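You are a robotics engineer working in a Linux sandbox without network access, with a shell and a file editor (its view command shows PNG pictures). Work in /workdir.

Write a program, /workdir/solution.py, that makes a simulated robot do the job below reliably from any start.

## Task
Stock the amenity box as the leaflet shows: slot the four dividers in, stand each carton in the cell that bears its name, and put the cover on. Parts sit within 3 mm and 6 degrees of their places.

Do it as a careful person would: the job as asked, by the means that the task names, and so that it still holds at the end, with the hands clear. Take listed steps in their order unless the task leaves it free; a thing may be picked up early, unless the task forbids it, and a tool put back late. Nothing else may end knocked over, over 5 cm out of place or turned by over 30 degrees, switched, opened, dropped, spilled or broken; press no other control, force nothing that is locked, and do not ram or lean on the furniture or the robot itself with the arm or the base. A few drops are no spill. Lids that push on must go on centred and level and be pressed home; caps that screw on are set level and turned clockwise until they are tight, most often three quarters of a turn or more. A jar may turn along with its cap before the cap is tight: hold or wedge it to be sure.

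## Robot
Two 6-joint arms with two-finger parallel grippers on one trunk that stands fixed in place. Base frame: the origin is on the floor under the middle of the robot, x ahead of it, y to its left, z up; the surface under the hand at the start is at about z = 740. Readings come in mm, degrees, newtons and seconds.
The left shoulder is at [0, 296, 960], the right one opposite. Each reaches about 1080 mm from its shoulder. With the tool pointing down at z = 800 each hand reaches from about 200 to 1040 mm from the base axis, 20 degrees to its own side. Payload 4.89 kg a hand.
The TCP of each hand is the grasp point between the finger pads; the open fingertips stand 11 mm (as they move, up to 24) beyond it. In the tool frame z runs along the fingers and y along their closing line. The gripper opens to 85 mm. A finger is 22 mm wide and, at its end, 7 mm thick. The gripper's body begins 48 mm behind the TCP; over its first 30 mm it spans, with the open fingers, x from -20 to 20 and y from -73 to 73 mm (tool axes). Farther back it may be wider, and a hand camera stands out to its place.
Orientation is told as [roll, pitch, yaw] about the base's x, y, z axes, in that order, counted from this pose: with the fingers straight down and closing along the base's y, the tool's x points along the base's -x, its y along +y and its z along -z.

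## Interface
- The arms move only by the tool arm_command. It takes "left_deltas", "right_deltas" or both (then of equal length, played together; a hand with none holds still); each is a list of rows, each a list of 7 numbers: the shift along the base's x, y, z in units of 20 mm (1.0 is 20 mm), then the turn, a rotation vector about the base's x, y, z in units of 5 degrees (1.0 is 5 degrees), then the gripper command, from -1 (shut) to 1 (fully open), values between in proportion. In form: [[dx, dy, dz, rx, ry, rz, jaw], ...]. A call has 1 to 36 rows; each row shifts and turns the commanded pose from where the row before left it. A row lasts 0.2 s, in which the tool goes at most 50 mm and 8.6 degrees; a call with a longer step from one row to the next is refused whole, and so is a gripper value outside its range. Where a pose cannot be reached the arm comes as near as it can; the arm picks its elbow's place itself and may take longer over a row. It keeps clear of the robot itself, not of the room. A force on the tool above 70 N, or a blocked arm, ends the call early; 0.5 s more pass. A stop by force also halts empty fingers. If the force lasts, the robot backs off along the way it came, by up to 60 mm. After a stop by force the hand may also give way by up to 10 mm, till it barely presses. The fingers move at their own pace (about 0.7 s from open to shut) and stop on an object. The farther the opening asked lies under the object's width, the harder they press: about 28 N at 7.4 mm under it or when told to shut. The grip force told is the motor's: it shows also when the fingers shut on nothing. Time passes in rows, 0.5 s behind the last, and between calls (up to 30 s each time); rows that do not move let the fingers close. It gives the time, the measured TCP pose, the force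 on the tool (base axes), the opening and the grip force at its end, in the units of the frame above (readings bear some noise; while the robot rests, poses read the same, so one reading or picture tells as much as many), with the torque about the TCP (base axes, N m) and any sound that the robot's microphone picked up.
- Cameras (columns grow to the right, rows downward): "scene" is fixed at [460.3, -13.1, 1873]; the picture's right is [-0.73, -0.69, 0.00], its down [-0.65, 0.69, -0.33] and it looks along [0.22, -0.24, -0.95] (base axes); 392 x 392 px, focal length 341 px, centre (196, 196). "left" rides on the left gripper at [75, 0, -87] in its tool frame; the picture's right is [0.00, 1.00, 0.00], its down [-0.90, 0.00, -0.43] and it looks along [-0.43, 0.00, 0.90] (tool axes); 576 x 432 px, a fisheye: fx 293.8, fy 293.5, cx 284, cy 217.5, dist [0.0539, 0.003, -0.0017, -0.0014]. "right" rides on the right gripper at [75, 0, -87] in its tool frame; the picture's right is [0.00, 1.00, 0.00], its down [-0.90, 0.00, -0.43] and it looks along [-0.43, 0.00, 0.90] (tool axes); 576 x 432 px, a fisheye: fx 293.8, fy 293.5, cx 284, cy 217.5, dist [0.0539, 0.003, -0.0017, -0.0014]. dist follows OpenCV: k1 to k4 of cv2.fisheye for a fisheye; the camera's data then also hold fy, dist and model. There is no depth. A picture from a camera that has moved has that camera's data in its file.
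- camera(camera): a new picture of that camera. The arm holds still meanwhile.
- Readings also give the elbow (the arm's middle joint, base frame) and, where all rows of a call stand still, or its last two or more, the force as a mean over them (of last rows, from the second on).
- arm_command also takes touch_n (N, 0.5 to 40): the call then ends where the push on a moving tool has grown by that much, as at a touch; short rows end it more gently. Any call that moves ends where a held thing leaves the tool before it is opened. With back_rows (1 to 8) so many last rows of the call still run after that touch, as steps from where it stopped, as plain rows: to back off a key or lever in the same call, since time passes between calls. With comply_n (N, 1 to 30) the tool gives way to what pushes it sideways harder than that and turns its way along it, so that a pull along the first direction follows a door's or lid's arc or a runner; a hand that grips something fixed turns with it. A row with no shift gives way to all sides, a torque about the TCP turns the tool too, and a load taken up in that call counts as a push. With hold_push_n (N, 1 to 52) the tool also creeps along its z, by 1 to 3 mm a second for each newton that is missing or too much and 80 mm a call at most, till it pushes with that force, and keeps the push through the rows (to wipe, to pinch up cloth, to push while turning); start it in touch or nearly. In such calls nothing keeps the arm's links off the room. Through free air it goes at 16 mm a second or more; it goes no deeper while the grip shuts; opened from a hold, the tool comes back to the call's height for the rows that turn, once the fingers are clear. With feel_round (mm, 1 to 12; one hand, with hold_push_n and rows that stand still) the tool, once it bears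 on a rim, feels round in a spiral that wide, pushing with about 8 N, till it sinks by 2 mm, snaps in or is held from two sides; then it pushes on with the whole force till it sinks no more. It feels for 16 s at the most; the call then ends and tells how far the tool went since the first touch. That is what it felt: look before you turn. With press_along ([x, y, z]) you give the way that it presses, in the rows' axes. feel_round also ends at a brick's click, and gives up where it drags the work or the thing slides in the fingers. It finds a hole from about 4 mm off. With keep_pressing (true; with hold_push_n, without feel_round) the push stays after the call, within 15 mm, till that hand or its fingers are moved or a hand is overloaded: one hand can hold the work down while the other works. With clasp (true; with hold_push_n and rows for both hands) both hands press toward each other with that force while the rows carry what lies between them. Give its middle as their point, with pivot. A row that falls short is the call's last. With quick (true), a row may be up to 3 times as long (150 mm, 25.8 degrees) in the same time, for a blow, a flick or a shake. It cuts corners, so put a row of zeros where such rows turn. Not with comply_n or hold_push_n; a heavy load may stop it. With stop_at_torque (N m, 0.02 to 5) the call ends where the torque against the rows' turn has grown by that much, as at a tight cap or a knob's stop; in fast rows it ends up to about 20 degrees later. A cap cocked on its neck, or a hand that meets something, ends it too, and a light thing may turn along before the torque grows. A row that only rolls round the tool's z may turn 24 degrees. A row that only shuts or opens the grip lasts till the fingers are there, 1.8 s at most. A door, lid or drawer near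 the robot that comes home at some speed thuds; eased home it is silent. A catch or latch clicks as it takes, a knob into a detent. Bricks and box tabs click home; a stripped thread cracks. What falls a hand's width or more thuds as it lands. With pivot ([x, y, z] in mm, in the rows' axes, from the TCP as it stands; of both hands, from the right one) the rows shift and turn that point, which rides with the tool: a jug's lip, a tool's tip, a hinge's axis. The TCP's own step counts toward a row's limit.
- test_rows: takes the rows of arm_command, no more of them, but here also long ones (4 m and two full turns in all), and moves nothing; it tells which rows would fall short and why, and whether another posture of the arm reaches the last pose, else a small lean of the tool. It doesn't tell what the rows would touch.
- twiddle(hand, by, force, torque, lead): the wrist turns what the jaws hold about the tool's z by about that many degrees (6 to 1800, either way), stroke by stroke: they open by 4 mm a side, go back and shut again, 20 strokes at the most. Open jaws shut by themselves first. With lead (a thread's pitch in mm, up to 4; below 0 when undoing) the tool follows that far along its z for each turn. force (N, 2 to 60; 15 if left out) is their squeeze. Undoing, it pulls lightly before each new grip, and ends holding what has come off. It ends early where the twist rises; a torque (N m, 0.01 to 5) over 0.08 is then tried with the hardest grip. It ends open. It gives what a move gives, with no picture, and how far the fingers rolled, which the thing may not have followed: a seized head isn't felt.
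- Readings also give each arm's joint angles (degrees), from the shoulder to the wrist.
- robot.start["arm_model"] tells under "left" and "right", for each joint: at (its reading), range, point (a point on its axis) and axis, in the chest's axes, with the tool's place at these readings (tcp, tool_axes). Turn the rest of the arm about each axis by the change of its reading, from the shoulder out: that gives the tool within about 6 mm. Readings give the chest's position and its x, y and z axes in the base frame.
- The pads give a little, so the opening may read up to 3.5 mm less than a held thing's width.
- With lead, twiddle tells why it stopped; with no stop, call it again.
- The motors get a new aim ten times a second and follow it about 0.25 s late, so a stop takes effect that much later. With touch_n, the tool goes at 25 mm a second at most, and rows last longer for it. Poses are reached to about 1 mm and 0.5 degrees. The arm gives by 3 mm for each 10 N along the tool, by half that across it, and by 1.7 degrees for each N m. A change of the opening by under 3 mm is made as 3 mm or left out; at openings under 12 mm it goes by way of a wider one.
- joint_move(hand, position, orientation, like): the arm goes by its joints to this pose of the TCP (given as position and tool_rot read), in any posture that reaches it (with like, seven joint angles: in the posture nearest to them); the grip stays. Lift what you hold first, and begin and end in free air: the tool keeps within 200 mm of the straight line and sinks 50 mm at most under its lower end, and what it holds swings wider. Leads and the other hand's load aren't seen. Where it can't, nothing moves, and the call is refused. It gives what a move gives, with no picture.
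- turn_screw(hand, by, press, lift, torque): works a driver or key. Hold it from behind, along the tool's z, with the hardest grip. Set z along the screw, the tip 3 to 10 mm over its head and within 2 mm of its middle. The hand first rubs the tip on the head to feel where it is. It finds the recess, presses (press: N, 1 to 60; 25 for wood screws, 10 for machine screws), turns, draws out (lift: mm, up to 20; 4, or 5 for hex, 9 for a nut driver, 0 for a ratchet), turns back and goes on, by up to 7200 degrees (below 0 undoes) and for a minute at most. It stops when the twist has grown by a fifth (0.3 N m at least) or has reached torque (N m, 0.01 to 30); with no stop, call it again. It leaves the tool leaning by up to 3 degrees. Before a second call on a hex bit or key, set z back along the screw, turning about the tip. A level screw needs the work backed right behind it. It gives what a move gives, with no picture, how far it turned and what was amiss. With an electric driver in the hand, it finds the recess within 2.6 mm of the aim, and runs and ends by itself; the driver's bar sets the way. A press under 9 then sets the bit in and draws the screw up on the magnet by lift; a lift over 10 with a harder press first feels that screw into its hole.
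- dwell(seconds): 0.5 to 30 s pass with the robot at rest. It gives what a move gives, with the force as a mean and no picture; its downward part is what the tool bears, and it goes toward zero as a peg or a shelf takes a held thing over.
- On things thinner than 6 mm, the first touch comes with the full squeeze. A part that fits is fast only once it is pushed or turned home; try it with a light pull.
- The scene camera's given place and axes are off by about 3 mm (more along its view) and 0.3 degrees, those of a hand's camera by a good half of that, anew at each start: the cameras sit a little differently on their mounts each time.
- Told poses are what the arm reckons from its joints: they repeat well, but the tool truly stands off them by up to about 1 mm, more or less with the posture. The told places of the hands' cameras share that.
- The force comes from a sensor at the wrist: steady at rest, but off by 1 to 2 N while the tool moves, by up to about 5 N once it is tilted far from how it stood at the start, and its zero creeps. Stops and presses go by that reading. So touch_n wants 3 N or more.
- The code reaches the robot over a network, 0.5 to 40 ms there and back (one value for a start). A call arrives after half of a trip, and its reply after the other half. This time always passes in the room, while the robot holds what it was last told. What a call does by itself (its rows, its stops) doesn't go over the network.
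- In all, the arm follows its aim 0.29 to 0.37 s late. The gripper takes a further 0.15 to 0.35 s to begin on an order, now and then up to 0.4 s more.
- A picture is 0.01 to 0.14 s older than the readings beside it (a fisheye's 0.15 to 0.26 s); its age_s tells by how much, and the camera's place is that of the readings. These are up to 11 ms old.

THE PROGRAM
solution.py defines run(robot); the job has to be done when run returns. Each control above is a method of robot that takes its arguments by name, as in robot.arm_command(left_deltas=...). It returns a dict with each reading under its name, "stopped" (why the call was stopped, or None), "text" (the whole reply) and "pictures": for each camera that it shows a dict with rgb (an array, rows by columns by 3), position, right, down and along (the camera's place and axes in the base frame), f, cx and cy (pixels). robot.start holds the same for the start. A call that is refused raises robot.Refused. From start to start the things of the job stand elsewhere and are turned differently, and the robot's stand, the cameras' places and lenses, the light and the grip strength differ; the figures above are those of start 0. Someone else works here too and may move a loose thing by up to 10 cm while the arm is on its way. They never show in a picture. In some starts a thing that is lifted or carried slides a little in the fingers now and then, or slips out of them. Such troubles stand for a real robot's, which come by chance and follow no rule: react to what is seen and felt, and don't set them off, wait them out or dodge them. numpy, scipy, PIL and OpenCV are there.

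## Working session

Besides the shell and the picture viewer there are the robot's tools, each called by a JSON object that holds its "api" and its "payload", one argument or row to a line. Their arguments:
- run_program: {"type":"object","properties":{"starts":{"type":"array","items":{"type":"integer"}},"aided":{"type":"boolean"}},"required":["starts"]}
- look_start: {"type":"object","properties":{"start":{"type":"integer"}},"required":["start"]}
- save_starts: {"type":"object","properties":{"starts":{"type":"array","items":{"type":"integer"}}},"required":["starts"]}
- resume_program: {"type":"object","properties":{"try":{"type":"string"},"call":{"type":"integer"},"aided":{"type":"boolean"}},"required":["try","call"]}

Start 0 reads:
t: 0.0
left_position: [559.5, 32.6, 1077.6]
left_tool_rot: [0.0, 0.0, 0.0]
left_wrist_force: [0.0, 0.0, 0.0]
left_ft_torque: [0.0, 0.0, 0.0]
left_width: 85.2
left_gripper_force: 0.1
left_joint angles: [25.5, 17.6, 0.0, 79.1, 96.6, 90.0, 25.6]
left_elbow: [173.1, 357.9, 1364.9]
right_position: [500.1, -387.5, 1009.7]
right_tool_rot: [0.0, 0.0, 0.0]
right_wrist_force: [0.0, 0.0, 0.0]
right_ft_torque: [0.0, 0.0, 0.0]
right_width: 85.2
right_gripper_force: 0.0
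right_joint angles: [-13.5, -6.6, 0.0, 116.1, 109.4, 90.0, -13.4]
right_elbow: [14.1, -402.1, 1381.9]
chest position: [-0.1, 0.1, 959.9]
chest axes: [[1.0, 0.0, 0.0], [0.0, 1.0, 0.0], [0.0, 0.0, 1.0]]
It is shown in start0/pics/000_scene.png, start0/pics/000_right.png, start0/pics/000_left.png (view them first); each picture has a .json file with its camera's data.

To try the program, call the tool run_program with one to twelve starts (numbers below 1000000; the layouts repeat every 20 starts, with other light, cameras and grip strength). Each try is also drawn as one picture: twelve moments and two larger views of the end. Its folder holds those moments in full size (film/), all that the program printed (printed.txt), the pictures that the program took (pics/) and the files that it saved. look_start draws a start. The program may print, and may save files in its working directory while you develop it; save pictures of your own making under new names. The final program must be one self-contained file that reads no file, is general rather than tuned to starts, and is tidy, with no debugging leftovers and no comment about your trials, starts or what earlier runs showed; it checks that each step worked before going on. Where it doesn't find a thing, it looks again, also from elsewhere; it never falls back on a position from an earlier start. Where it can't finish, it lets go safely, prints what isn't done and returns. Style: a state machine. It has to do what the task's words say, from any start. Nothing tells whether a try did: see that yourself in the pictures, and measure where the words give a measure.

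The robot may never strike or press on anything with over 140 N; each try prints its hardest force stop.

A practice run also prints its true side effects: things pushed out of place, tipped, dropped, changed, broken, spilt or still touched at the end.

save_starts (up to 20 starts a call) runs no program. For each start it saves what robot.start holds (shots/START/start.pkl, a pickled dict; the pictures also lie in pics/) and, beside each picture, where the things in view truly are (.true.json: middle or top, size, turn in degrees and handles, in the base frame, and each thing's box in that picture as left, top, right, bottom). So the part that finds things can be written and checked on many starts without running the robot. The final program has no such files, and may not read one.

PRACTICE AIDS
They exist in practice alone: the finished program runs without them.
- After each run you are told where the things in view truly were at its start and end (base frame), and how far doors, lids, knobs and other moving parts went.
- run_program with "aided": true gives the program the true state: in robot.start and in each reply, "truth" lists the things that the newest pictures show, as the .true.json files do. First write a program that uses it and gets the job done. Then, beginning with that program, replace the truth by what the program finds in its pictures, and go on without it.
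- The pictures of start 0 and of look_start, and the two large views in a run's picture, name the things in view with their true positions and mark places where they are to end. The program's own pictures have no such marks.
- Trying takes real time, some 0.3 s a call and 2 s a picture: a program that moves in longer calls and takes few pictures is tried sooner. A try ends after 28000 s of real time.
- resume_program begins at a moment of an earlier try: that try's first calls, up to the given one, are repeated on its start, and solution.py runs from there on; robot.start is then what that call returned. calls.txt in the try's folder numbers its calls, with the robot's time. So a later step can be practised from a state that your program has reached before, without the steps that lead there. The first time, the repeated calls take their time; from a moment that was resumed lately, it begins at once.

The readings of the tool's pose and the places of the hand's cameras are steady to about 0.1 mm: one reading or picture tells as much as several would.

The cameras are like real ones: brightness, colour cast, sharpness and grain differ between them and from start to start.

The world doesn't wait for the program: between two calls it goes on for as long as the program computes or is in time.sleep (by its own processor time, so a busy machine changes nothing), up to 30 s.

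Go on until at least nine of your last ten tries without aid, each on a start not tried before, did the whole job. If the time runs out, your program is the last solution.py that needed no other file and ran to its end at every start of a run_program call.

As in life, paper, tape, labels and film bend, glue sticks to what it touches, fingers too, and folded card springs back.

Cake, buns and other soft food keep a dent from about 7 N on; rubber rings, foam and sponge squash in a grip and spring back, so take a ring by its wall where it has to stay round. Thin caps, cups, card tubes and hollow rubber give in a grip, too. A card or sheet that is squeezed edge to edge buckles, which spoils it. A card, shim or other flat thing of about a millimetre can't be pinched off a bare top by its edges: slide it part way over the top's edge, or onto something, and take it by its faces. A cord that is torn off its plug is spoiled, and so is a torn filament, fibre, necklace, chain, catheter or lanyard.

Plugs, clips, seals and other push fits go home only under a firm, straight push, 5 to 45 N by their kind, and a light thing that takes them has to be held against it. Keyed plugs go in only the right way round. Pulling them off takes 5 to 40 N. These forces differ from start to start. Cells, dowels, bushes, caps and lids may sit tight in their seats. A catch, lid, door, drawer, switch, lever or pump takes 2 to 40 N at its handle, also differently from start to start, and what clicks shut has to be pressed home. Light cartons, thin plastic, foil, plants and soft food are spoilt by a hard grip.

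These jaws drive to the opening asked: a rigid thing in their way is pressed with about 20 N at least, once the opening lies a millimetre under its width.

```bash
cd /workdir; ls -laR . | head -50; cat start0/pics/*.json; nproc; free -g; python3 -V; python3 -c "import cv2, scipy, numpy; print(cv2.__version__, scipy.__version__, numpy.__version__)"
```

```text
.:
total 16
drwxr-xr-x  4 agent agent 4096 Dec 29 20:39 .
drwxr-xr-x 22 root  root  4096 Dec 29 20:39 ..
drwxr-xr-x  2 agent agent 4096 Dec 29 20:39 pics
drwxr-xr-x  3 agent agent 4096 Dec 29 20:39 start0

./pics:
total 8
drwxr-xr-x 2 agent agent 4096 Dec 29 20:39 .
drwxr-xr-x 4 agent agent 4096 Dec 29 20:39 ..

./start0:
total 12
drwxr-xr-x 3 agent agent 4096 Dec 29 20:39 .
drwxr-xr-x 4 agent agent 4096 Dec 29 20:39 ..
drwxr-xr-x 2 agent agent 4096 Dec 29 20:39 pics

./start0/pics:
total 892
drwxr-xr-x 2 agent agent   4096 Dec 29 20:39 .
drwxr-xr-x 3 agent agent   4096 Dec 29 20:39 ..
-rw-r--r-- 1 agent agent    264 Jan  1  1970 000_left.json
-rw-r--r-- 1 agent agent 332992 Jan  1  1970 000_left.png
-rw-r--r-- 1 agent agent    272 Jan  1  1970 000_right.json
-rw-r--r-- 1 agent agent 301235 Jan  1  1970 000_right.png
-rw-r--r-- 1 agent agent    197 Jan  1  1970 000_scene.json
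-rw-r--r-- 1 agent agent 251763 Jan  1  1970 000_scene.png
{"position": [484.8, 32.7, 1164.8], "right": [0.0002, 1.0, 0.0005], "down": [0.9029, -0.0005, 0.43], "along": [0.43, 0.0004, -0.9029], "f": 293.8, "cx": 284.0, "cy": 217.5, "fy": 293.5, "dist": [0.0539, 0.003, -0.0017, -0.0014], "model": "fisheye", "age_s": 0.216}{"position": [424.9, -387.3, 1097.5], "right": [0.0006, 1.0, -0.0001], "down": [0.9028, -0.0005, 0.4301], "along": [0.4301, -0.0004, -0.9028], "f": 293.8, "cx": 284.0, "cy": 217.5, "fy": 293.5, "dist": [0.0539, 0.003, -0.0017, -0.0014], "model": "fisheye", "age_s": 0.231}{"position": [460.3, -13.1, 1873.0], "right": [-0.7268, -0.6869, 0.0], "down": [-0.6495, 0.6872, -0.3255], "along": [0.2236, -0.2366, -0.9455], "f": 340.7, "cx": 196.0, "cy": 196.0, "age_s": 0.054}2
               total        used        free      shared  buff/cache   available
Mem:               3           0           3           0           0           3
Swap:              0           0           0
Python 3.13.15
4.12.0 1.16.1 2.3.5
```

View /workdir/start0/pics/000_scene.png

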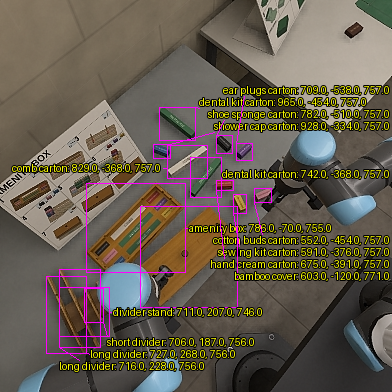

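View /workdir/start0/pics/000_right.png

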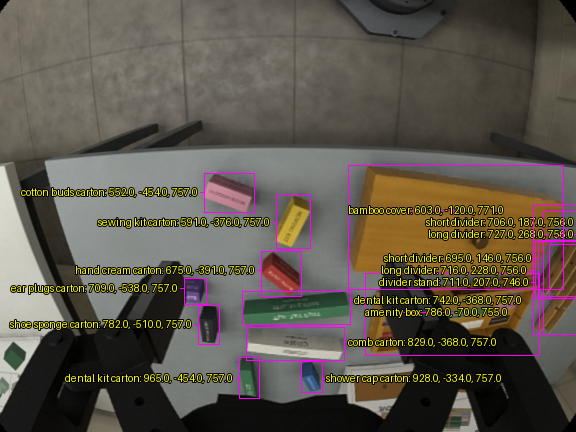

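View /workdir/start0/pics/000_left.png

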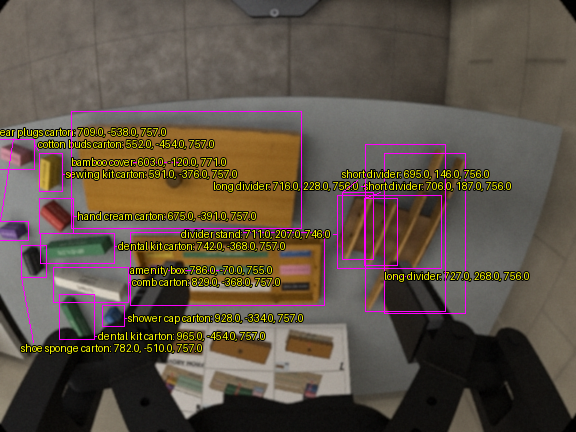

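{"api": "save_starts", "payload": {
  "starts": [0,1,2,3,4,5,6,7,8,9,10,11,12,13,14,15,16,17,18,19]
}}

```text
shots/0: start.pkl, pics/000_scene.true.json, pics/000_right.true.json, pics/000_left.true.json
shots/1: start.pkl, pics/000_scene.true.json, pics/000_right.true.json, pics/000_left.true.json
shots/2: start.pkl, pics/000_scene.true.json, pics/000_right.true.json, pics/000_left.true.json
shots/3: start.pkl, pics/000_scene.true.json, pics/000_right.true.json, pics/000_left.true.json
shots/4: start.pkl, pics/000_scene.true.json, pics/000_right.true.json, pics/000_left.true.json
shots/5: start.pkl, pics/000_scene.true.json, pics/000_right.true.json, pics/000_left.true.json
shots/6: start.pkl, pics/000_scene.true.json, pics/000_right.true.json, pics/000_left.true.json
shots/7: start.pkl, pics/000_scene.true.json, pics/000_right.true.json, pics/000_left.true.json
shots/8: start.pkl, pics/000_scene.true.json, pics/000_right.true.json, pics/000_left.true.json
shots/9: start.pkl, pics/000_scene.true.json, pics/000_right.true.json, pics/000_left.true.json
shots/10: start.pkl, pics/000_scene.true.json, pics/000_right.true.json, pics/000_left.true.json
shots/11: start.pkl, pics/000_scene.true.json, pics/000_right.true.json, pics/000_left.true.json
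shots/12: start.pkl, pics/000_scene.true.json, pics/000_right.true.json, pics/000_left.true.json
shots/13: start.pkl, pics/000_scene.true.json, pics/000_right.true.json, pics/000_left.true.json
shots/14: start.pkl, pics/000_scene.true.json, pics/000_right.true.json, pics/000_left.true.json
shots/15: start.pkl, pics/000_scene.true.json, pics/000_right.true.json, pics/000_left.true.json
shots/16: start.pkl, pics/000_scene.true.json, pics/000_right.true.json, pics/000_left.true.json
shots/17: start.pkl, pics/000_scene.true.json, pics/000_right.true.json, pics/000_left.true.json
shots/18: start.pkl, pics/000_scene.true.json, pics/000_right.true.json, pics/000_left.true.json
shots/19: start.pkl, pics/000_scene.true.json, pics/000_right.true.json, pics/000_left.true.json
```

```bash
cd /workdir; ls -R shots/0; cat shots/0/pics/000_scene.true.json; echo; python3 -c "
import pickle
d=pickle.load(open('shots/0/start.pkl','rb'))
for k,v in d.items():
    if k=='pictures':
        for c,p in v.items(): print(c,{a:(b.shape if a=='rgb' else b) for a,b in p.items()})
    else: print(k,repr(v))
"
```

```text
shots/0:
pics
start.pkl

shots/0/pics:
000_left.json
000_left.png
000_left.true.json
000_right.json
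000_right.png
000_right.true.json
000_scene.json
000_scene.png
000_scene.true.json
{"time_s": 0.0, "things": [{"name": "amenity box", "centre": [786.0, -70.0, 755.0], "size": [335.0, 137.0, 30.0], "yaw": -89.0, "tilt": 0, "foot_top_z": [740.0, 769.0], "box": [86, 183, 185, 272]}, {"name": "long divider", "centre": [727.0, 268.0, 756.0], "size": [311.0, 5.0, 22.0], "yaw": -15.0, "tilt": 0, "foot_top_z": [745.0, 767.0], "box": [46, 276, 86, 353]}, {"name": "short divider", "centre": [706.0, 187.0, 756.0], "size": [113.0, 5.0, 22.0], "yaw": -15.0, "tilt": 0, "foot_top_z": [745.0, 767.0], "box": [84, 288, 103, 322]}, {"name": "long divider", "centre": [716.0, 228.0, 756.0], "size": [311.0, 5.0, 22.0], "yaw": -15.0, "tilt": 0, "foot_top_z": [745.0, 767.0], "box": [59, 269, 100, 347]}, {"name": "short divider", "centre": [695.0, 146.0, 756.0], "size": [113.0, 5.0, 22.0], "yaw": -15.0, "tilt": 0, "foot_top_z": [745.0, 767.0]}, {"name": "shower cap carton", "centre": [928.0, -334.0, 757.0], "size": [55.0, 22.0, 34.0], "yaw": 20.0, "tilt": 0, "foot_top_z": [740.0, 774.0], "box": [153, 144, 170, 158]}, {"name": "cotton buds carton", "centre": [552.0, -454.0, 757.0], "size": [55.0, 22.0, 34.0], "yaw": 68.0, "tilt": 0, "foot_top_z": [740.0, 774.0], "box": [254, 188, 271, 202]}, {"name": "shoe sponge carton", "centre": [782.0, -510.0, 757.0], "size": [55.0, 22.0, 34.0], "yaw": -4.0, "tilt": 0, "foot_top_z": [740.0, 774.0], "box": [216, 135, 232, 153]}, {"name": "dental kit carton", "centre": [742.0, -368.0, 757.0], "size": [160.0, 22.0, 34.0], "yaw": -83.0, "tilt": 0, "foot_top_z": [740.0, 774.0], "box": [190, 157, 221, 197]}, {"name": "dental kit carton", "centre": [965.0, -454.0, 757.0], "size": [160.0, 22.0, 34.0], "yaw": -178.0, "tilt": 0, "foot_top_z": [740.0, 774.0], "box": [159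, 107, 195, 140]}, {"name": "comb carton", "centre": [829.0, -368.0, 757.0], "size": [160.0, 22.0, 34.0], "yaw": -99.0, "tilt": 0, "foot_top_z": [740.0, 774.0], "box": [167, 145, 207, 178]}, {"name": "sewing kit carton", "centre": [591.0, -376.0, 757.0], "size": [55.0, 22.0, 34.0], "yaw": -24.0, "tilt": 0, "foot_top_z": [740.0, 774.0], "box": [233, 194, 246, 213]}, {"name": "ear plugs carton", "centre": [709.0, -538.0, 757.0], "size": [55.0, 22.0, 34.0], "yaw": -93.0, "tilt": 0, "foot_top_z": [740.0, 774.0], "box": [236, 143, 252, 160]}, {"name": "hand cream carton", "centre": [675.0, -391.0, 757.0], "size": [55.0, 22.0, 34.0], "yaw": 45.0, "tilt": 0, "foot_top_z": [740.0, 774.0], "box": [216, 180, 233, 190]}, {"name": "bamboo cover", "centre": [603.0, -120.0, 771.0], "size": [335.0, 137.0, 62.0], "yaw": 85.0, "tilt": 0, "foot_top_z": [740.0, 802.0], "box": [140, 206, 237, 307]}, {"name": "divider stand", "centre": [711.0, 207.0, 746.0], "size": [160.0, 90.0, 13.0], "yaw": -105.0, "tilt": 0, "foot_top_z": [740.0, 753.0], "box": [59, 287, 109, 336]}]}
stopped None
text 't: 0.0\nleft_position: [559.5, 32.6, 1077.6]\nleft_tool_rot: [0.0, 0.0, 0.0]\nleft_wrist_force: [0.0, 0.0, 0.0]\nleft_ft_torque: [0.0, 0.0, 0.0]\nleft_width: 85.2\nleft_gripper_force: 0.1\nleft_joint angles: [25.5, 17.6, 0.0, 79.1, 96.6, 90.0, 25.6]\nleft_elbow: [173.1, 357.9, 1364.9]\nright_position: [500.1, -387.5, 1009.7]\nright_tool_rot: [0.0, 0.0, 0.0]\nright_wrist_force: [0.0, 0.0, 0.0]\nright_ft_torque: [0.0, 0.0, 0.0]\nright_width: 85.2\nright_gripper_force: 0.0\nright_joint angles: [-13.5, -6.6, 0.0, 116.1, 109.4, 90.0, -13.4]\nright_elbow: [14.1, -402.1, 1381.9]\nchest position: [-0.1, 0.1, 959.9]\nchest axes: [[1.0, 0.0, 0.0], [0.0, 1.0, 0.0], [0.0, 0.0, 1.0]]'
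t 0.0
left_position [559.5, 32.6, 1077.6]
left_tool_rot [0.0, 0.0, 0.0]
left_wrist_force [0.0, 0.0, 0.0]
left_ft_torque [0.0, 0.0, 0.0]
left_width 85.2
left_gripper_force 0.1
left_joint angles [25.5, 17.6, 0.0, 79.1, 96.6, 90.0, 25.6]
left_elbow [173.1, 357.9, 1364.9]
right_position [500.1, -387.5, 1009.7]
right_tool_rot [0.0, 0.0, 0.0]
right_wrist_force [0.0, 0.0, 0.0]
right_ft_torque [0.0, 0.0, 0.0]
right_width 85.2
right_gripper_force 0.0
right_joint angles [-13.5, -6.6, 0.0, 116.1, 109.4, 90.0, -13.4]
right_elbow [14.1, -402.1, 1381.9]
chest position [-0.1, 0.1, 959.9]
chest axes [[1.0, 0.0, 0.0], [0.0, 1.0, 0.0], [0.0, 0.0, 1.0]]
scene {'position': array([ 460.3,  -13.1, 1873. ]), 'right': array([-0.7268, -0.6869,  0.    ]), 'down': array([-0.6495,  0.6872, -0.3255]), 'along': array([ 0.2236, -0.2366, -0.9455]), 'f': 340.7, 'cx': 196.0, 'cy': 196.0, 'age_s': 0.054, 'rgb': (392, 392, 3)}
right {'position': array([ 424.9, -387.3, 1097.5]), 'right': array([ 6.e-04,  1.e+00, -1.e-04]), 'down': array([ 9.028e-01, -5.000e-04,  4.301e-01]), 'along': array([ 4.301e-01, -4.000e-04, -9.028e-01]), 'f': 293.8, 'cx': 284.0, 'cy': 217.5, 'fy': 293.5, 'dist': array([ 0.0539,  0.003 , -0.0017, -0.0014]), 'model': 'fisheye', 'age_s': 0.231, 'rgb': (432, 576, 3)}
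left {'position': array([ 484.8,   32.7, 1164.8]), 'right': array([2.e-04, 1.e+00, 5.e-04]), 'down': array([ 9.029e-01, -5.000e-04,  4.300e-01]), 'along': array([ 4.300e-01,  4.000e-04, -9.029e-01]), 'f': 293.8, 'cx': 284.0, 'cy': 217.5, 'fy': 293.5, 'dist': array([ 0.0539,  0.003 , -0.0017, -0.0014]), 'model': 'fisheye', 'age_s': 0.216, 'rgb': (432, 576, 3)}
arm_model {'left': {'at': [25.55, 17.6, 0.0, 79.08, 96.65, 90.01, 25.57], 'range': [[-170.0, 170.0], [-95.0, 112.0], [0.0, 0.0], [2.0, 164.0], [-66.0, 273.0], [-170.0, 170.0], [-175.0, 175.0]], 'point': [[60.0, 420.0, 0.0], [0.5, 295.5, 0.0], [0.5, 295.5, 0.0], [172.9, 358.3, 405.1], [524.2, 190.4, 359.5], [469.4, 75.8, 359.5], [559.6, 32.7, 259.5]], 'axis': [[0.0, 0.0, -1.0], [0.4313, 0.9022, 0.0], [0.0, 0.0, 0.0], [0.4313, 0.9022, 0.0], [-0.4313, -0.9022, 0.0], [0.9022, -0.4313, -0.0005], [0.0004, -0.0003, 1.0]], 'slides': [False, False, False, False, False, False, False], 'tcp': [559.5, 32.7, 117.4], 'tool_axes': [[-1.0, -0.0003, 0.0004], [-0.0003, 1.0, 0.0003], [-0.0004, 0.0003, -1.0]]}, 'right': {'at': [-13.45, -6.62, 0.0, 116.05, 109.41, 90.02, -13.43], 'range': [[-170.0, 170.0], [-95.0, 112.0], [0.0, 0.0], [2.0, 164.0], [-66.0, 273.0], [-170.0, 170.0], [-175.0, 175.0]], 'point': [[60.0, -420.0, 0.0], [92.1, -285.8, 0.0], [92.1, -285.8, 0.0], [14.0, -401.8, 422.2], [373.5, -487.8, 291.7], [403.1, -364.3, 291.7], [500.3, -387.6, 191.7]], 'axis': [[0.0, 0.0, 1.0], [0.2326, 0.9726, 0.0], [0.0, 0.0, 0.0], [0.2326, 0.9726, 0.0], [-0.2326, -0.9726, 0.0], [-0.9726, 0.2326, 0.0004], [-0.0004, -0.0003, -1.0]], 'slides': [False, False, False, False, False, False, False], 'tcp': [500.2, -387.6, 49.7], 'tool_axes': [[-1.0, 0.0003, 0.0004], [0.0003, 1.0, -0.0003], [-0.0004, -0.0003, -1.0]]}}
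```

```bash
cd /workdir; cat > summ.py <<'E'
import json,pickle,glob
for s in range(20):
    d=pickle.load(open(f'shots/{s}/start.pkl','rb'))
    th={}
    for c in ['scene','left','right']:
        for t in json.load(open(f'shots/{s}/pics/000_{c}.true.json'))['things']:
            th[(t['name'],tuple(t['centre']))]=t
    print('== start',s,d['left_position'],d['right_position'],d['left_tool_rot'],d['right_tool_rot'],d['chest position'],d['pictures']['scene']['position'],d['pictures']['scene']['along'],d['pictures']['scene']['f'],d['pictures']['scene']['rgb'].shape,d['pictures']['left']['f'],d['pictures']['left']['rgb'].shape)
    for t in sorted(th.values(),key=lambda t:t['name']):
        print('   ',t['name'],t['centre'],t['size'],t['yaw'],t['foot_top_z'])
E
python3 summ.py | head -200
```

```text
== start 0 [559.5, 32.6, 1077.6] [500.1, -387.5, 1009.7] [0.0, 0.0, 0.0] [0.0, 0.0, 0.0] [-0.1, 0.1, 959.9] [ 460.3  -13.1 1873. ] [ 0.2236 -0.2366 -0.9455] 340.7 (392, 392, 3) 293.8 (432, 576, 3)
    amenity box [786.0, -70.0, 755.0] [335.0, 137.0, 30.0] -89.0 [740.0, 769.0]
    bamboo cover [603.0, -120.0, 771.0] [335.0, 137.0, 62.0] 85.0 [740.0, 802.0]
    comb carton [829.0, -368.0, 757.0] [160.0, 22.0, 34.0] -99.0 [740.0, 774.0]
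    cotton buds carton [552.0, -454.0, 757.0] [55.0, 22.0, 34.0] 68.0 [740.0, 774.0]
    dental kit carton [742.0, -368.0, 757.0] [160.0, 22.0, 34.0] -83.0 [740.0, 774.0]
    dental kit carton [965.0, -454.0, 757.0] [160.0, 22.0, 34.0] -178.0 [740.0, 774.0]
    divider stand [711.0, 207.0, 746.0] [160.0, 90.0, 13.0] -105.0 [740.0, 753.0]
    ear plugs carton [709.0, -538.0, 757.0] [55.0, 22.0, 34.0] -93.0 [740.0, 774.0]
    hand cream carton [675.0, -391.0, 757.0] [55.0, 22.0, 34.0] 45.0 [740.0, 774.0]
    long divider [727.0, 268.0, 756.0] [311.0, 5.0, 22.0] -15.0 [745.0, 767.0]
    long divider [716.0, 228.0, 756.0] [311.0, 5.0, 22.0] -15.0 [745.0, 767.0]
    sewing kit carton [591.0, -376.0, 757.0] [55.0, 22.0, 34.0] -24.0 [740.0, 774.0]
    shoe sponge carton [782.0, -510.0, 757.0] [55.0, 22.0, 34.0] -4.0 [740.0, 774.0]
    short divider [706.0, 187.0, 756.0] [113.0, 5.0, 22.0] -15.0 [745.0, 767.0]
    short divider [695.0, 146.0, 756.0] [113.0, 5.0, 22.0] -15.0 [745.0, 767.0]
    shower cap carton [928.0, -334.0, 757.0] [55.0, 22.0, 34.0] 20.0 [740.0, 774.0]
== start 1 [627.2, 246.1, 990.8] [699.0, -365.9, 1017.4] [0.0, 0.0, 0.0] [-0.1, 0.0, 0.0] [-0.1, 0.0, 960.1] [ 351.9 -210.3 1813.6] [ 0.1867  0.1895 -0.964 ] 356.0 (392, 392, 3) 293.8 (432, 576, 3)
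    amenity box [712.0, 101.0, 755.0] [335.0, 137.0, 30.0] 78.0 [740.0, 769.0]
    bamboo cover [511.0, 101.0, 771.0] [335.0, 137.0, 62.0] -90.0 [740.0, 802.0]
    comb carton [689.0, -224.0, 757.0] [160.0, 22.0, 34.0] -97.0 [740.0, 774.0]
    cotton buds carton [573.0, -316.0, 757.0] [55.0, 22.0, 34.0] 42.0 [740.0, 774.0]
    dental kit carton [492.0, -202.0, 757.0] [160.0, 22.0, 34.0] -93.0 [740.0, 774.0]
    dental kit carton [819.0, -254.0, 757.0] [160.0, 22.0, 34.0] 32.0 [740.0, 774.0]
    divider stand [652.0, 387.0, 746.0] [160.0, 90.0, 13.0] -81.0 [740.0, 753.0]
    ear plugs carton [554.0, -121.0, 757.0] [55.0, 22.0, 34.0] -31.0 [740.0, 774.0]
    hand cream carton [501.0, -335.0, 757.0] [55.0, 22.0, 34.0] 115.0 [740.0, 774.0]
    long divider [641.0, 449.0, 756.0] [311.0, 5.0, 22.0] 9.0 [745.0, 767.0]
    long divider [648.0, 407.0, 756.0] [311.0, 5.0, 22.0] 9.0 [745.0, 767.0]
    sewing kit carton [587.0, -415.0, 757.0] [55.0, 22.0, 34.0] 145.0 [740.0, 774.0]
    shoe sponge carton [695.0, -369.0, 757.0] [55.0, 22.0, 34.0] 174.0 [740.0, 774.0]
    short divider [655.0, 366.0, 756.0] [113.0, 5.0, 22.0] 9.0 [745.0, 767.0]
    short divider [662.0, 324.0, 756.0] [113.0, 5.0, 22.0] 9.0 [745.0, 767.0]
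    shower cap carton [566.0, -214.0, 757.0] [55.0, 22.0, 34.0] -6.0 [740.0, 774.0]
== start 2 [580.3, 121.7, 1049.1] [462.8, -417.0, 1041.4] [0.0, 0.0, -0.1] [0.0, 0.0, 0.0] [-0.1, 0.1, 960.0] [ 409.4 -223.8 1841.6] [ 0.2119  0.0314 -0.9768] 320.0 (392, 392, 3) 293.8 (432, 576, 3)
    amenity box [780.0, -91.0, 755.0] [335.0, 137.0, 30.0] -91.0 [740.0, 769.0]
    bamboo cover [614.0, -99.0, 771.0] [335.0, 137.0, 62.0] -91.0 [740.0, 802.0]
    comb carton [816.0, -385.0, 757.0] [160.0, 22.0, 34.0] -90.0 [740.0, 774.0]
    cotton buds carton [534.0, -423.0, 757.0] [55.0, 22.0, 34.0] -30.0 [740.0, 774.0]
    dental kit carton [722.0, -368.0, 757.0] [160.0, 22.0, 34.0] -81.0 [740.0, 774.0]
    dental kit carton [890.0, -431.0, 757.0] [160.0, 22.0, 34.0] -99.0 [740.0, 774.0]
    divider stand [729.0, 231.0, 746.0] [160.0, 90.0, 13.0] -76.0 [740.0, 753.0]
    ear plugs carton [556.0, -316.0, 757.0] [55.0, 22.0, 34.0] 176.0 [740.0, 774.0]
    hand cream carton [726.0, -539.0, 757.0] [55.0, 22.0, 34.0] -173.0 [740.0, 774.0]
    long divider [714.0, 292.0, 756.0] [311.0, 5.0, 22.0] 14.0 [745.0, 767.0]
    long divider [724.0, 251.0, 756.0] [311.0, 5.0, 22.0] 14.0 [745.0, 767.0]
    sewing kit carton [605.0, -445.0, 757.0] [55.0, 22.0, 34.0] 95.0 [740.0, 774.0]
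    shoe sponge carton [644.0, -520.0, 757.0] [55.0, 22.0, 34.0] -75.0 [740.0, 774.0]
    short divider [734.0, 210.0, 756.0] [113.0, 5.0, 22.0] 14.0 [745.0, 767.0]
    short divider [744.0, 169.0, 756.0] [113.0, 5.0, 22.0] 14.0 [745.0, 767.0]
    shower cap carton [997.0, -355.0, 757.0] [55.0, 22.0, 34.0] -77.0 [740.0, 774.0]
== start 3 [584.8, 160.4, 1033.4] [516.7, -331.2, 1013.4] [0.0, 0.0, 0.0] [0.0, 0.0, 0.0] [0.0, 0.1, 960.1] [  60.5 -191.3 2181.3] [ 0.3277  0.0838 -0.9411] 505.4 (392, 392, 3) 293.8 (432, 576, 3)
    amenity box [590.0, -50.0, 755.0] [335.0, 137.0, 30.0] -90.0 [740.0, 769.0]
    bamboo cover [422.0, -31.0, 771.0] [335.0, 137.0, 62.0] -95.0 [740.0, 802.0]
    comb carton [553.0, -367.0, 757.0] [160.0, 22.0, 34.0] 33.0 [740.0, 774.0]
    cotton buds carton [360.0, -480.0, 757.0] [55.0, 22.0, 34.0] 4.0 [740.0, 774.0]
    dental kit carton [404.0, -278.0, 757.0] [160.0, 22.0, 34.0] -6.0 [740.0, 774.0]
    dental kit carton [722.0, -143.0, 757.0] [160.0, 22.0, 34.0] 86.0 [740.0, 774.0]
    divider stand [498.0, 240.0, 746.0] [160.0, 90.0, 13.0] -92.0 [740.0, 753.0]
    ear plugs carton [743.0, -288.0, 757.0] [55.0, 22.0, 34.0] 2.0 [740.0, 774.0]
    hand cream carton [733.0, -474.0, 757.0] [55.0, 22.0, 34.0] 49.0 [740.0, 774.0]
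    long divider [500.0, 303.0, 756.0] [311.0, 5.0, 22.0] -2.0 [745.0, 767.0]
    long divider [498.0, 261.0, 756.0] [311.0, 5.0, 22.0] -2.0 [745.0, 767.0]
    sewing kit carton [438.0, -519.0, 757.0] [55.0, 22.0, 34.0] -103.0 [740.0, 774.0]
    shoe sponge carton [394.0, -389.0, 757.0] [55.0, 22.0, 34.0] -76.0 [740.0, 774.0]
    short divider [497.0, 219.0, 756.0] [113.0, 5.0, 22.0] -2.0 [745.0, 767.0]
    short divider [496.0, 177.0, 756.0] [113.0, 5.0, 22.0] -2.0 [745.0, 767.0]
    shower cap carton [627.0, -250.0, 757.0] [55.0, 22.0, 34.0] -9.0 [740.0, 774.0]
== start 4 [677.4, 187.7, 1002.3] [576.8, -402.6, 1005.5] [0.0, 0.0, 0.0] [0.0, 0.0, -0.1] [0.1, -0.0, 960.1] [ 509.9 -247.1 1893.4] [ 0.1837  0.1815 -0.9661] 353.9 (392, 392, 3) 293.8 (432, 576, 3)
    amenity box [794.0, -4.0, 755.0] [335.0, 137.0, 30.0] -91.0 [740.0, 769.0]
    bamboo cover [602.0, 1.0, 771.0] [335.0, 137.0, 62.0] -94.0 [740.0, 802.0]
    comb carton [910.0, -83.0, 757.0] [160.0, 22.0, 34.0] 92.0 [740.0, 774.0]
    cotton buds carton [966.0, -247.0, 757.0] [55.0, 22.0, 34.0] -87.0 [740.0, 774.0]
    dental kit carton [949.0, -394.0, 757.0] [160.0, 22.0, 34.0] -59.0 [740.0, 774.0]
    dental kit carton [851.0, -409.0, 757.0] [160.0, 22.0, 34.0] 100.0 [740.0, 774.0]
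    divider stand [699.0, 295.0, 746.0] [160.0, 90.0, 13.0] -67.0 [740.0, 753.0]
    ear plugs carton [753.0, -410.0, 757.0] [55.0, 22.0, 34.0] 113.0 [740.0, 774.0]
    hand cream carton [668.0, -547.0, 757.0] [55.0, 22.0, 34.0] -141.0 [740.0, 774.0]
    long divider [675.0, 353.0, 756.0] [311.0, 5.0, 22.0] 23.0 [745.0, 767.0]
    long divider [691.0, 314.0, 756.0] [311.0, 5.0, 22.0] 23.0 [745.0, 767.0]
    sewing kit carton [642.0, -360.0, 757.0] [55.0, 22.0, 34.0] 144.0 [740.0, 774.0]
    shoe sponge carton [674.0, -254.0, 757.0] [55.0, 22.0, 34.0] -90.0 [740.0, 774.0]
    short divider [707.0, 275.0, 756.0] [113.0, 5.0, 22.0] 23.0 [745.0, 767.0]
    short divider [723.0, 237.0, 756.0] [113.0, 5.0, 22.0] 23.0 [745.0, 767.0]
    shower cap carton [608.0, -255.0, 757.0] [55.0, 22.0, 34.0] 82.0 [740.0, 774.0]
== start 5 [703.1, 247.0, 1009.5] [511.5, -229.8, 1072.3] [0.0, 0.0, 0.0] [0.0, -0.1, 0.0] [0.1, 0.1, 960.0] [ 211.8   10.  1875.7] [ 0.3705  0.0485 -0.9276] 370.8 (392, 392, 3) 293.8 (432, 576, 3)
    amenity box [739.0, 92.0, 755.0] [335.0, 137.0, 30.0] -93.0 [740.0, 769.0]
    bamboo cover [535.0, 171.0, 771.0] [335.0, 137.0, 62.0] -90.0 [740.0, 802.0]
    comb carton [742.0, -244.0, 757.0] [160.0, 22.0, 34.0] -170.0 [740.0, 774.0]
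    cotton buds carton [577.0, -324.0, 757.0] [55.0, 22.0, 34.0] -78.0 [740.0, 774.0]
    dental kit carton [738.0, -405.0, 757.0] [160.0, 22.0, 34.0] 53.0 [740.0, 774.0]
    dental kit carton [881.0, -224.0, 757.0] [160.0, 22.0, 34.0] 82.0 [740.0, 774.0]
    divider stand [781.0, 452.0, 746.0] [160.0, 90.0, 13.0] -87.0 [740.0, 753.0]
    ear plugs carton [594.0, -203.0, 757.0] [55.0, 22.0, 34.0] -43.0 [740.0, 774.0]
    hand cream carton [484.0, -116.0, 757.0] [55.0, 22.0, 34.0] -72.0 [740.0, 774.0]
    long divider [778.0, 515.0, 756.0] [311.0, 5.0, 22.0] 3.0 [745.0, 767.0]
    long divider [780.0, 473.0, 756.0] [311.0, 5.0, 22.0] 3.0 [745.0, 767.0]
    sewing kit carton [504.0, -309.0, 757.0] [55.0, 22.0, 34.0] -148.0 [740.0, 774.0]
    shoe sponge carton [560.0, -435.0, 757.0] [55.0, 22.0, 34.0] 60.0 [740.0, 774.0]
    short divider [782.0, 431.0, 756.0] [113.0, 5.0, 22.0] 3.0 [745.0, 767.0]
    short divider [784.0, 389.0, 756.0] [113.0, 5.0, 22.0] 3.0 [745.0, 767.0]
    shower cap carton [869.0, 12.0, 757.0] [55.0, 22.0, 34.0] -164.0 [740.0, 774.0]
== start 6 [647.0, 139.4, 1044.2] [569.9, -304.9, 1021.8] [0.0, 0.0, 0.0] [0.0, 0.0, 0.0] [-0.1, -0.0, 959.9] [ 340.5  457.8 2201.2] [ 0.1551 -0.2986 -0.9417] 458.6 (392, 392, 3) 293.8 (432, 576, 3)
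    amenity box [759.0, 74.0, 755.0] [335.0, 137.0, 30.0] 102.0 [740.0, 769.0]
    bamboo cover [543.0, 89.0, 771.0] [335.0, 137.0, 62.0] -89.0 [740.0, 802.0]
    comb carton [754.0, -387.0, 757.0] [160.0, 22.0, 34.0] -69.0 [740.0, 774.0]
    cotton buds carton [522.0, -452.0, 757.0] [55.0, 22.0, 34.0] -111.0 [740.0, 774.0]
    dental kit carton [968.0, -210.0, 757.0] [160.0, 22.0, 34.0] -104.0 [740.0, 774.0]
    dental kit carton [748.0, -190.0, 757.0] [160.0, 22.0, 34.0] 47.0 [740.0, 774.0]
    divider stand [743.0, 404.0, 746.0] [160.0, 90.0, 13.0] -99.0 [740.0, 753.0]
    ear plugs carton [600.0, -325.0, 757.0] [55.0, 22.0, 34.0] -78.0 [740.0, 774.0]
    hand cream carton [604.0, -204.0, 757.0] [55.0, 22.0, 34.0] 39.0 [740.0, 774.0]
    long divider [753.0, 466.0, 756.0] [311.0, 5.0, 22.0] -9.0 [745.0, 767.0]
    long divider [747.0, 424.0, 756.0] [311.0, 5.0, 22.0] -9.0 [745.0, 767.0]
    sewing kit carton [595.0, -138.0, 757.0] [55.0, 22.0, 34.0] -164.0 [740.0, 774.0]
    shoe sponge carton [512.0, -304.0, 757.0] [55.0, 22.0, 34.0] 21.0 [740.0, 774.0]
    short divider [740.0, 383.0, 756.0] [113.0, 5.0, 22.0] -9.0 [745.0, 767.0]
    short divider [733.0, 342.0, 756.0] [113.0, 5.0, 22.0] -9.0 [745.0, 767.0]
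    shower cap carton [662.0, -397.0, 757.0] [55.0, 22.0, 34.0] 125.0 [740.0, 774.0]
== start 7 [661.8, 345.5, 1089.6] [644.3, -275.8, 1071.1] [0.0, 0.0, 0.0] [0.0, 0.0, 0.0] [-0.0, -0.2, 959.9] [ 231.5 -159.9 1819.7] [ 0.2606  0.2168 -0.9408] 351.3 (392, 392, 3) 293.8 (432, 576, 3)
    amenity box [603.0, 128.0, 755.0] [335.0, 137.0, 30.0] -97.0 [740.0, 769.0]
    bamboo cover [393.0, 86.0, 771.0] [335.0, 137.0, 62.0] -93.0 [740.0, 802.0]
    comb carton [582.0, -166.0, 757.0] [160.0, 22.0, 34.0] -95.0 [740.0, 774.0]
    cotton buds carton [505.0, -216.0, 757.0] [55.0, 22.0, 34.0] -59.0 [740.0, 774.0]
    dental kit carton [752.0, -267.0, 757.0] [160.0, 22.0, 34.0] -75.0 [740.0, 774.0]
    dental kit carton [640.0, -181.0, 757.0] [160.0, 22.0, 34.0] -89.0 [740.0, 774.0]
    divider stand [555.0, 451.0, 746.0] [160.0, 90.0, 13.0] -97.0 [740.0, 753.0]
    ear plugs carton [532.0, -335.0, 757.0] [55.0, 22.0, 34.0] 24.0 [740.0, 774.0]
    hand cream carton [440.0, -212.0, 757.0] [55.0, 22.0, 34.0] -76.0 [740.0, 774.0]
    long divider [563.0, 514.0, 756.0] [311.0, 5.0, 22.0] -7.0 [745.0, 767.0]
    long divider [558.0, 472.0, 756.0] [311.0, 5.0, 22.0] -7.0 [745.0, 767.0]
    sewing kit carton [394.0, -324.0, 757.0] [55.0, 22.0, 34.0] 72.0 [740.0, 774.0]
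    shoe sponge carton [615.0, -396.0, 757.0] [55.0, 22.0, 34.0] 89.0 [740.0, 774.0]
    short divider [553.0, 430.0, 756.0] [113.0, 5.0, 22.0] -7.0 [745.0, 767.0]
    short divider [548.0, 389.0, 756.0] [113.0, 5.0, 22.0] -7.0 [745.0, 767.0]
    shower cap carton [363.0, -161.0, 757.0] [55.0, 22.0, 34.0] 149.0 [740.0, 774.0]
== start 8 [537.7, 156.3, 1074.9] [587.9, -393.3, 1018.0] [0.0, -0.1, -0.4] [-0.1, 0.0, 0.0] [-0.1, 0.1, 959.9] [ 157.5  571.3 1984.9] [ 0.3446 -0.4518 -0.8229] 509.6 (392, 392, 3) 293.8 (432, 576, 3)
    amenity box [707.0, -63.0, 755.0] [335.0, 137.0, 30.0] 82.0 [740.0, 769.0]
    bamboo cover [514.0, -25.0, 771.0] [335.0, 137.0, 62.0] -94.0 [740.0, 802.0]
    comb carton [680.0, -533.0, 757.0] [160.0, 22.0, 34.0] 23.0 [740.0, 774.0]
    cotton buds carton [554.0, -285.0, 757.0] [55.0, 22.0, 34.0] -104.0 [740.0, 774.0]
    dental kit carton [707.0, -393.0, 757.0] [160.0, 22.0, 34.0] -2.0 [740.0, 774.0]
    dental kit carton [796.0, -309.0, 757.0] [160.0, 22.0, 34.0] 167.0 [740.0, 774.0]
    divider stand [742.0, 244.0, 746.0] [160.0, 90.0, 13.0] -92.0 [740.0, 753.0]
    ear plugs carton [653.0, -309.0, 757.0] [55.0, 22.0, 34.0] 74.0 [740.0, 774.0]
    hand cream carton [446.0, -451.0, 757.0] [55.0, 22.0, 34.0] -81.0 [740.0, 774.0]
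    long divider [744.0, 307.0, 756.0] [311.0, 5.0, 22.0] -2.0 [745.0, 767.0]
    long divider [743.0, 265.0, 756.0] [311.0, 5.0, 22.0] -2.0 [745.0, 767.0]
    sewing kit carton [556.0, -475.0, 757.0] [55.0, 22.0, 34.0] 149.0 [740.0, 774.0]
    shoe sponge carton [558.0, -398.0, 757.0] [55.0, 22.0, 34.0] 146.0 [740.0, 774.0]
    short divider [741.0, 223.0, 756.0] [113.0, 5.0, 22.0] -2.0 [745.0, 767.0]
    short divider [740.0, 181.0, 756.0] [113.0, 5.0, 22.0] -2.0 [745.0, 767.0]
    shower cap carton [463.0, -284.0, 757.0] [55.0, 22.0, 34.0] -101.0 [740.0, 774.0]
== start 9 [614.3, 204.0, 1014.3] [555.1, -349.1, 1031.5] [0.0, 0.1, 0.0] [0.0, 0.0, 0.0] [-0.0, -0.1, 959.9] [ 144.  -854.5 1436.2] [ 0.335   0.6984 -0.6325] 422.9 (392, 392, 3) 293.8 (432, 576, 3)
    amenity box [633.0, 8.0, 755.0] [335.0, 137.0, 30.0] -88.0 [740.0, 769.0]
    bamboo cover [395.0, -16.0, 771.0] [335.0, 137.0, 62.0] -87.0 [740.0, 802.0]
    comb carton [599.0, -281.0, 757.0] [160.0, 22.0, 34.0] -85.0 [740.0, 774.0]
    cotton buds carton [383.0, -314.0, 757.0] [55.0, 22.0, 34.0] 153.0 [740.0, 774.0]
    dental kit carton [543.0, -282.0, 757.0] [160.0, 22.0, 34.0] -89.0 [740.0, 774.0]
    dental kit carton [685.0, -349.0, 757.0] [160.0, 22.0, 34.0] -69.0 [740.0, 774.0]
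    divider stand [579.0, 301.0, 746.0] [160.0, 90.0, 13.0] -93.0 [740.0, 753.0]
    ear plugs carton [507.0, -151.0, 757.0] [55.0, 22.0, 34.0] -102.0 [740.0, 774.0]
    hand cream carton [423.0, -484.0, 757.0] [55.0, 22.0, 34.0] 168.0 [740.0, 774.0]
    long divider [583.0, 364.0, 756.0] [311.0, 5.0, 22.0] -3.0 [745.0, 767.0]
    long divider [581.0, 322.0, 756.0] [311.0, 5.0, 22.0] -3.0 [745.0, 767.0]
    sewing kit carton [538.0, -456.0, 757.0] [55.0, 22.0, 34.0] 160.0 [740.0, 774.0]
    shoe sponge carton [421.0, -423.0, 757.0] [55.0, 22.0, 34.0] 31.0 [740.0, 774.0]
    short divider [578.0, 280.0, 756.0] [113.0, 5.0, 22.0] -3.0 [745.0, 767.0]
    short divider [576.0, 238.0, 756.0] [113.0, 5.0, 22.0] -3.0 [745.0, 767.0]
    shower cap carton [467.0, -331.0, 757.0] [55.0, 22.0, 34.0] -72.0 [740.0, 774.0]
== start 10 [688.3, 291.1, 999.7] [639.0, -256.7, 1076.3] [0.0, 0.0, -0.1] [-0.1, 0.0, 0.0] [-0.1, 0.0, 960.0] [   87.1 -1230.4  1130.6] [ 0.3922  0.8932 -0.2201] 484.7 (392, 392, 3) 293.8 (432, 576, 3)
    amenity box [695.0, 51.0, 755.0] [335.0, 137.0, 30.0] -85.0 [740.0, 769.0]
    bamboo cover [450.0, 39.0, 771.0] [335.0, 137.0, 62.0] -92.0 [740.0, 802.0]
    comb carton [464.0, -240.0, 757.0] [160.0, 22.0, 34.0] 18.0 [740.0, 774.0]
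    cotton buds carton [443.0, -172.0, 757.0] [55.0, 22.0, 34.0] 167.0 [740.0, 774.0]
    dental kit carton [872.0, -232.0, 757.0] [160.0, 22.0, 34.0] -138.0 [740.0, 774.0]
    dental kit carton [770.0, -222.0, 757.0] [160.0, 22.0, 34.0] -89.0 [740.0, 774.0]
    divider stand [555.0, 386.0, 746.0] [160.0, 90.0, 13.0] -118.0 [740.0, 753.0]
    ear plugs carton [606.0, -171.0, 757.0] [55.0, 22.0, 34.0] 20.0 [740.0, 774.0]
    hand cream carton [388.0, -326.0, 757.0] [55.0, 22.0, 34.0] -142.0 [740.0, 774.0]
    long divider [585.0, 442.0, 756.0] [311.0, 5.0, 22.0] -28.0 [745.0, 767.0]
    long divider [565.0, 405.0, 756.0] [311.0, 5.0, 22.0] -28.0 [745.0, 767.0]
    sewing kit carton [572.0, -327.0, 757.0] [55.0, 22.0, 34.0] -117.0 [740.0, 774.0]
    shoe sponge carton [467.0, -476.0, 757.0] [55.0, 22.0, 34.0] -156.0 [740.0, 774.0]
    short divider [545.0, 368.0, 756.0] [113.0, 5.0, 22.0] -28.0 [745.0, 767.0]
    short divider [525.0, 331.0, 756.0] [113.0, 5.0, 22.0] -28.0 [745.0, 767.0]
    shower cap carton [554.0, -102.0, 757.0] [55.0, 22.0, 34.0] -81.0 [740.0, 774.0]
== start 11 [547.2, 120.2, 1059.5] [504.3, -338.5, 996.2] [-0.1, 0.0, 0.0] [0.0, 0.0, 0.0] [-0.2, -0.1, 960.1] [ -86.9 -975.5 2288.8] [ 0.3592  0.4534 -0.8157] 538.5 (392, 392, 3) 293.8 (432, 576, 3)
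    amenity box [641.0, -18.0, 755.0] [335.0, 137.0, 30.0] -91.0 [740.0, 769.0]
    bamboo cover [466.0, -60.0, 771.0] [335.0, 137.0, 62.0] -91.0 [740.0, 802.0]
    comb carton [637.0, -336.0, 757.0] [160.0, 22.0, 34.0] -100.0 [740.0, 774.0]
    cotton buds carton [499.0, -523.0, 757.0] [55.0, 22.0, 34.0] 90.0 [740.0, 774.0]
    dental kit carton [698.0, -309.0, 757.0] [160.0, 22.0, 34.0] 85.0 [740.0, 774.0]
    dental kit carton [780.0, -379.0, 757.0] [160.0, 22.0, 34.0] 98.0 [740.0, 774.0]
    divider stand [685.0, 299.0, 746.0] [160.0, 90.0, 13.0] -100.0 [740.0, 753.0]
    ear plugs carton [756.0, -190.0, 757.0] [55.0, 22.0, 34.0] 117.0 [740.0, 774.0]
    hand cream carton [546.0, -425.0, 757.0] [55.0, 22.0, 34.0] -98.0 [740.0, 774.0]
    long divider [696.0, 361.0, 756.0] [311.0, 5.0, 22.0] -10.0 [745.0, 767.0]
    long divider [688.0, 320.0, 756.0] [311.0, 5.0, 22.0] -10.0 [745.0, 767.0]
    sewing kit carton [428.0, -330.0, 757.0] [55.0, 22.0, 34.0] -92.0 [740.0, 774.0]
```

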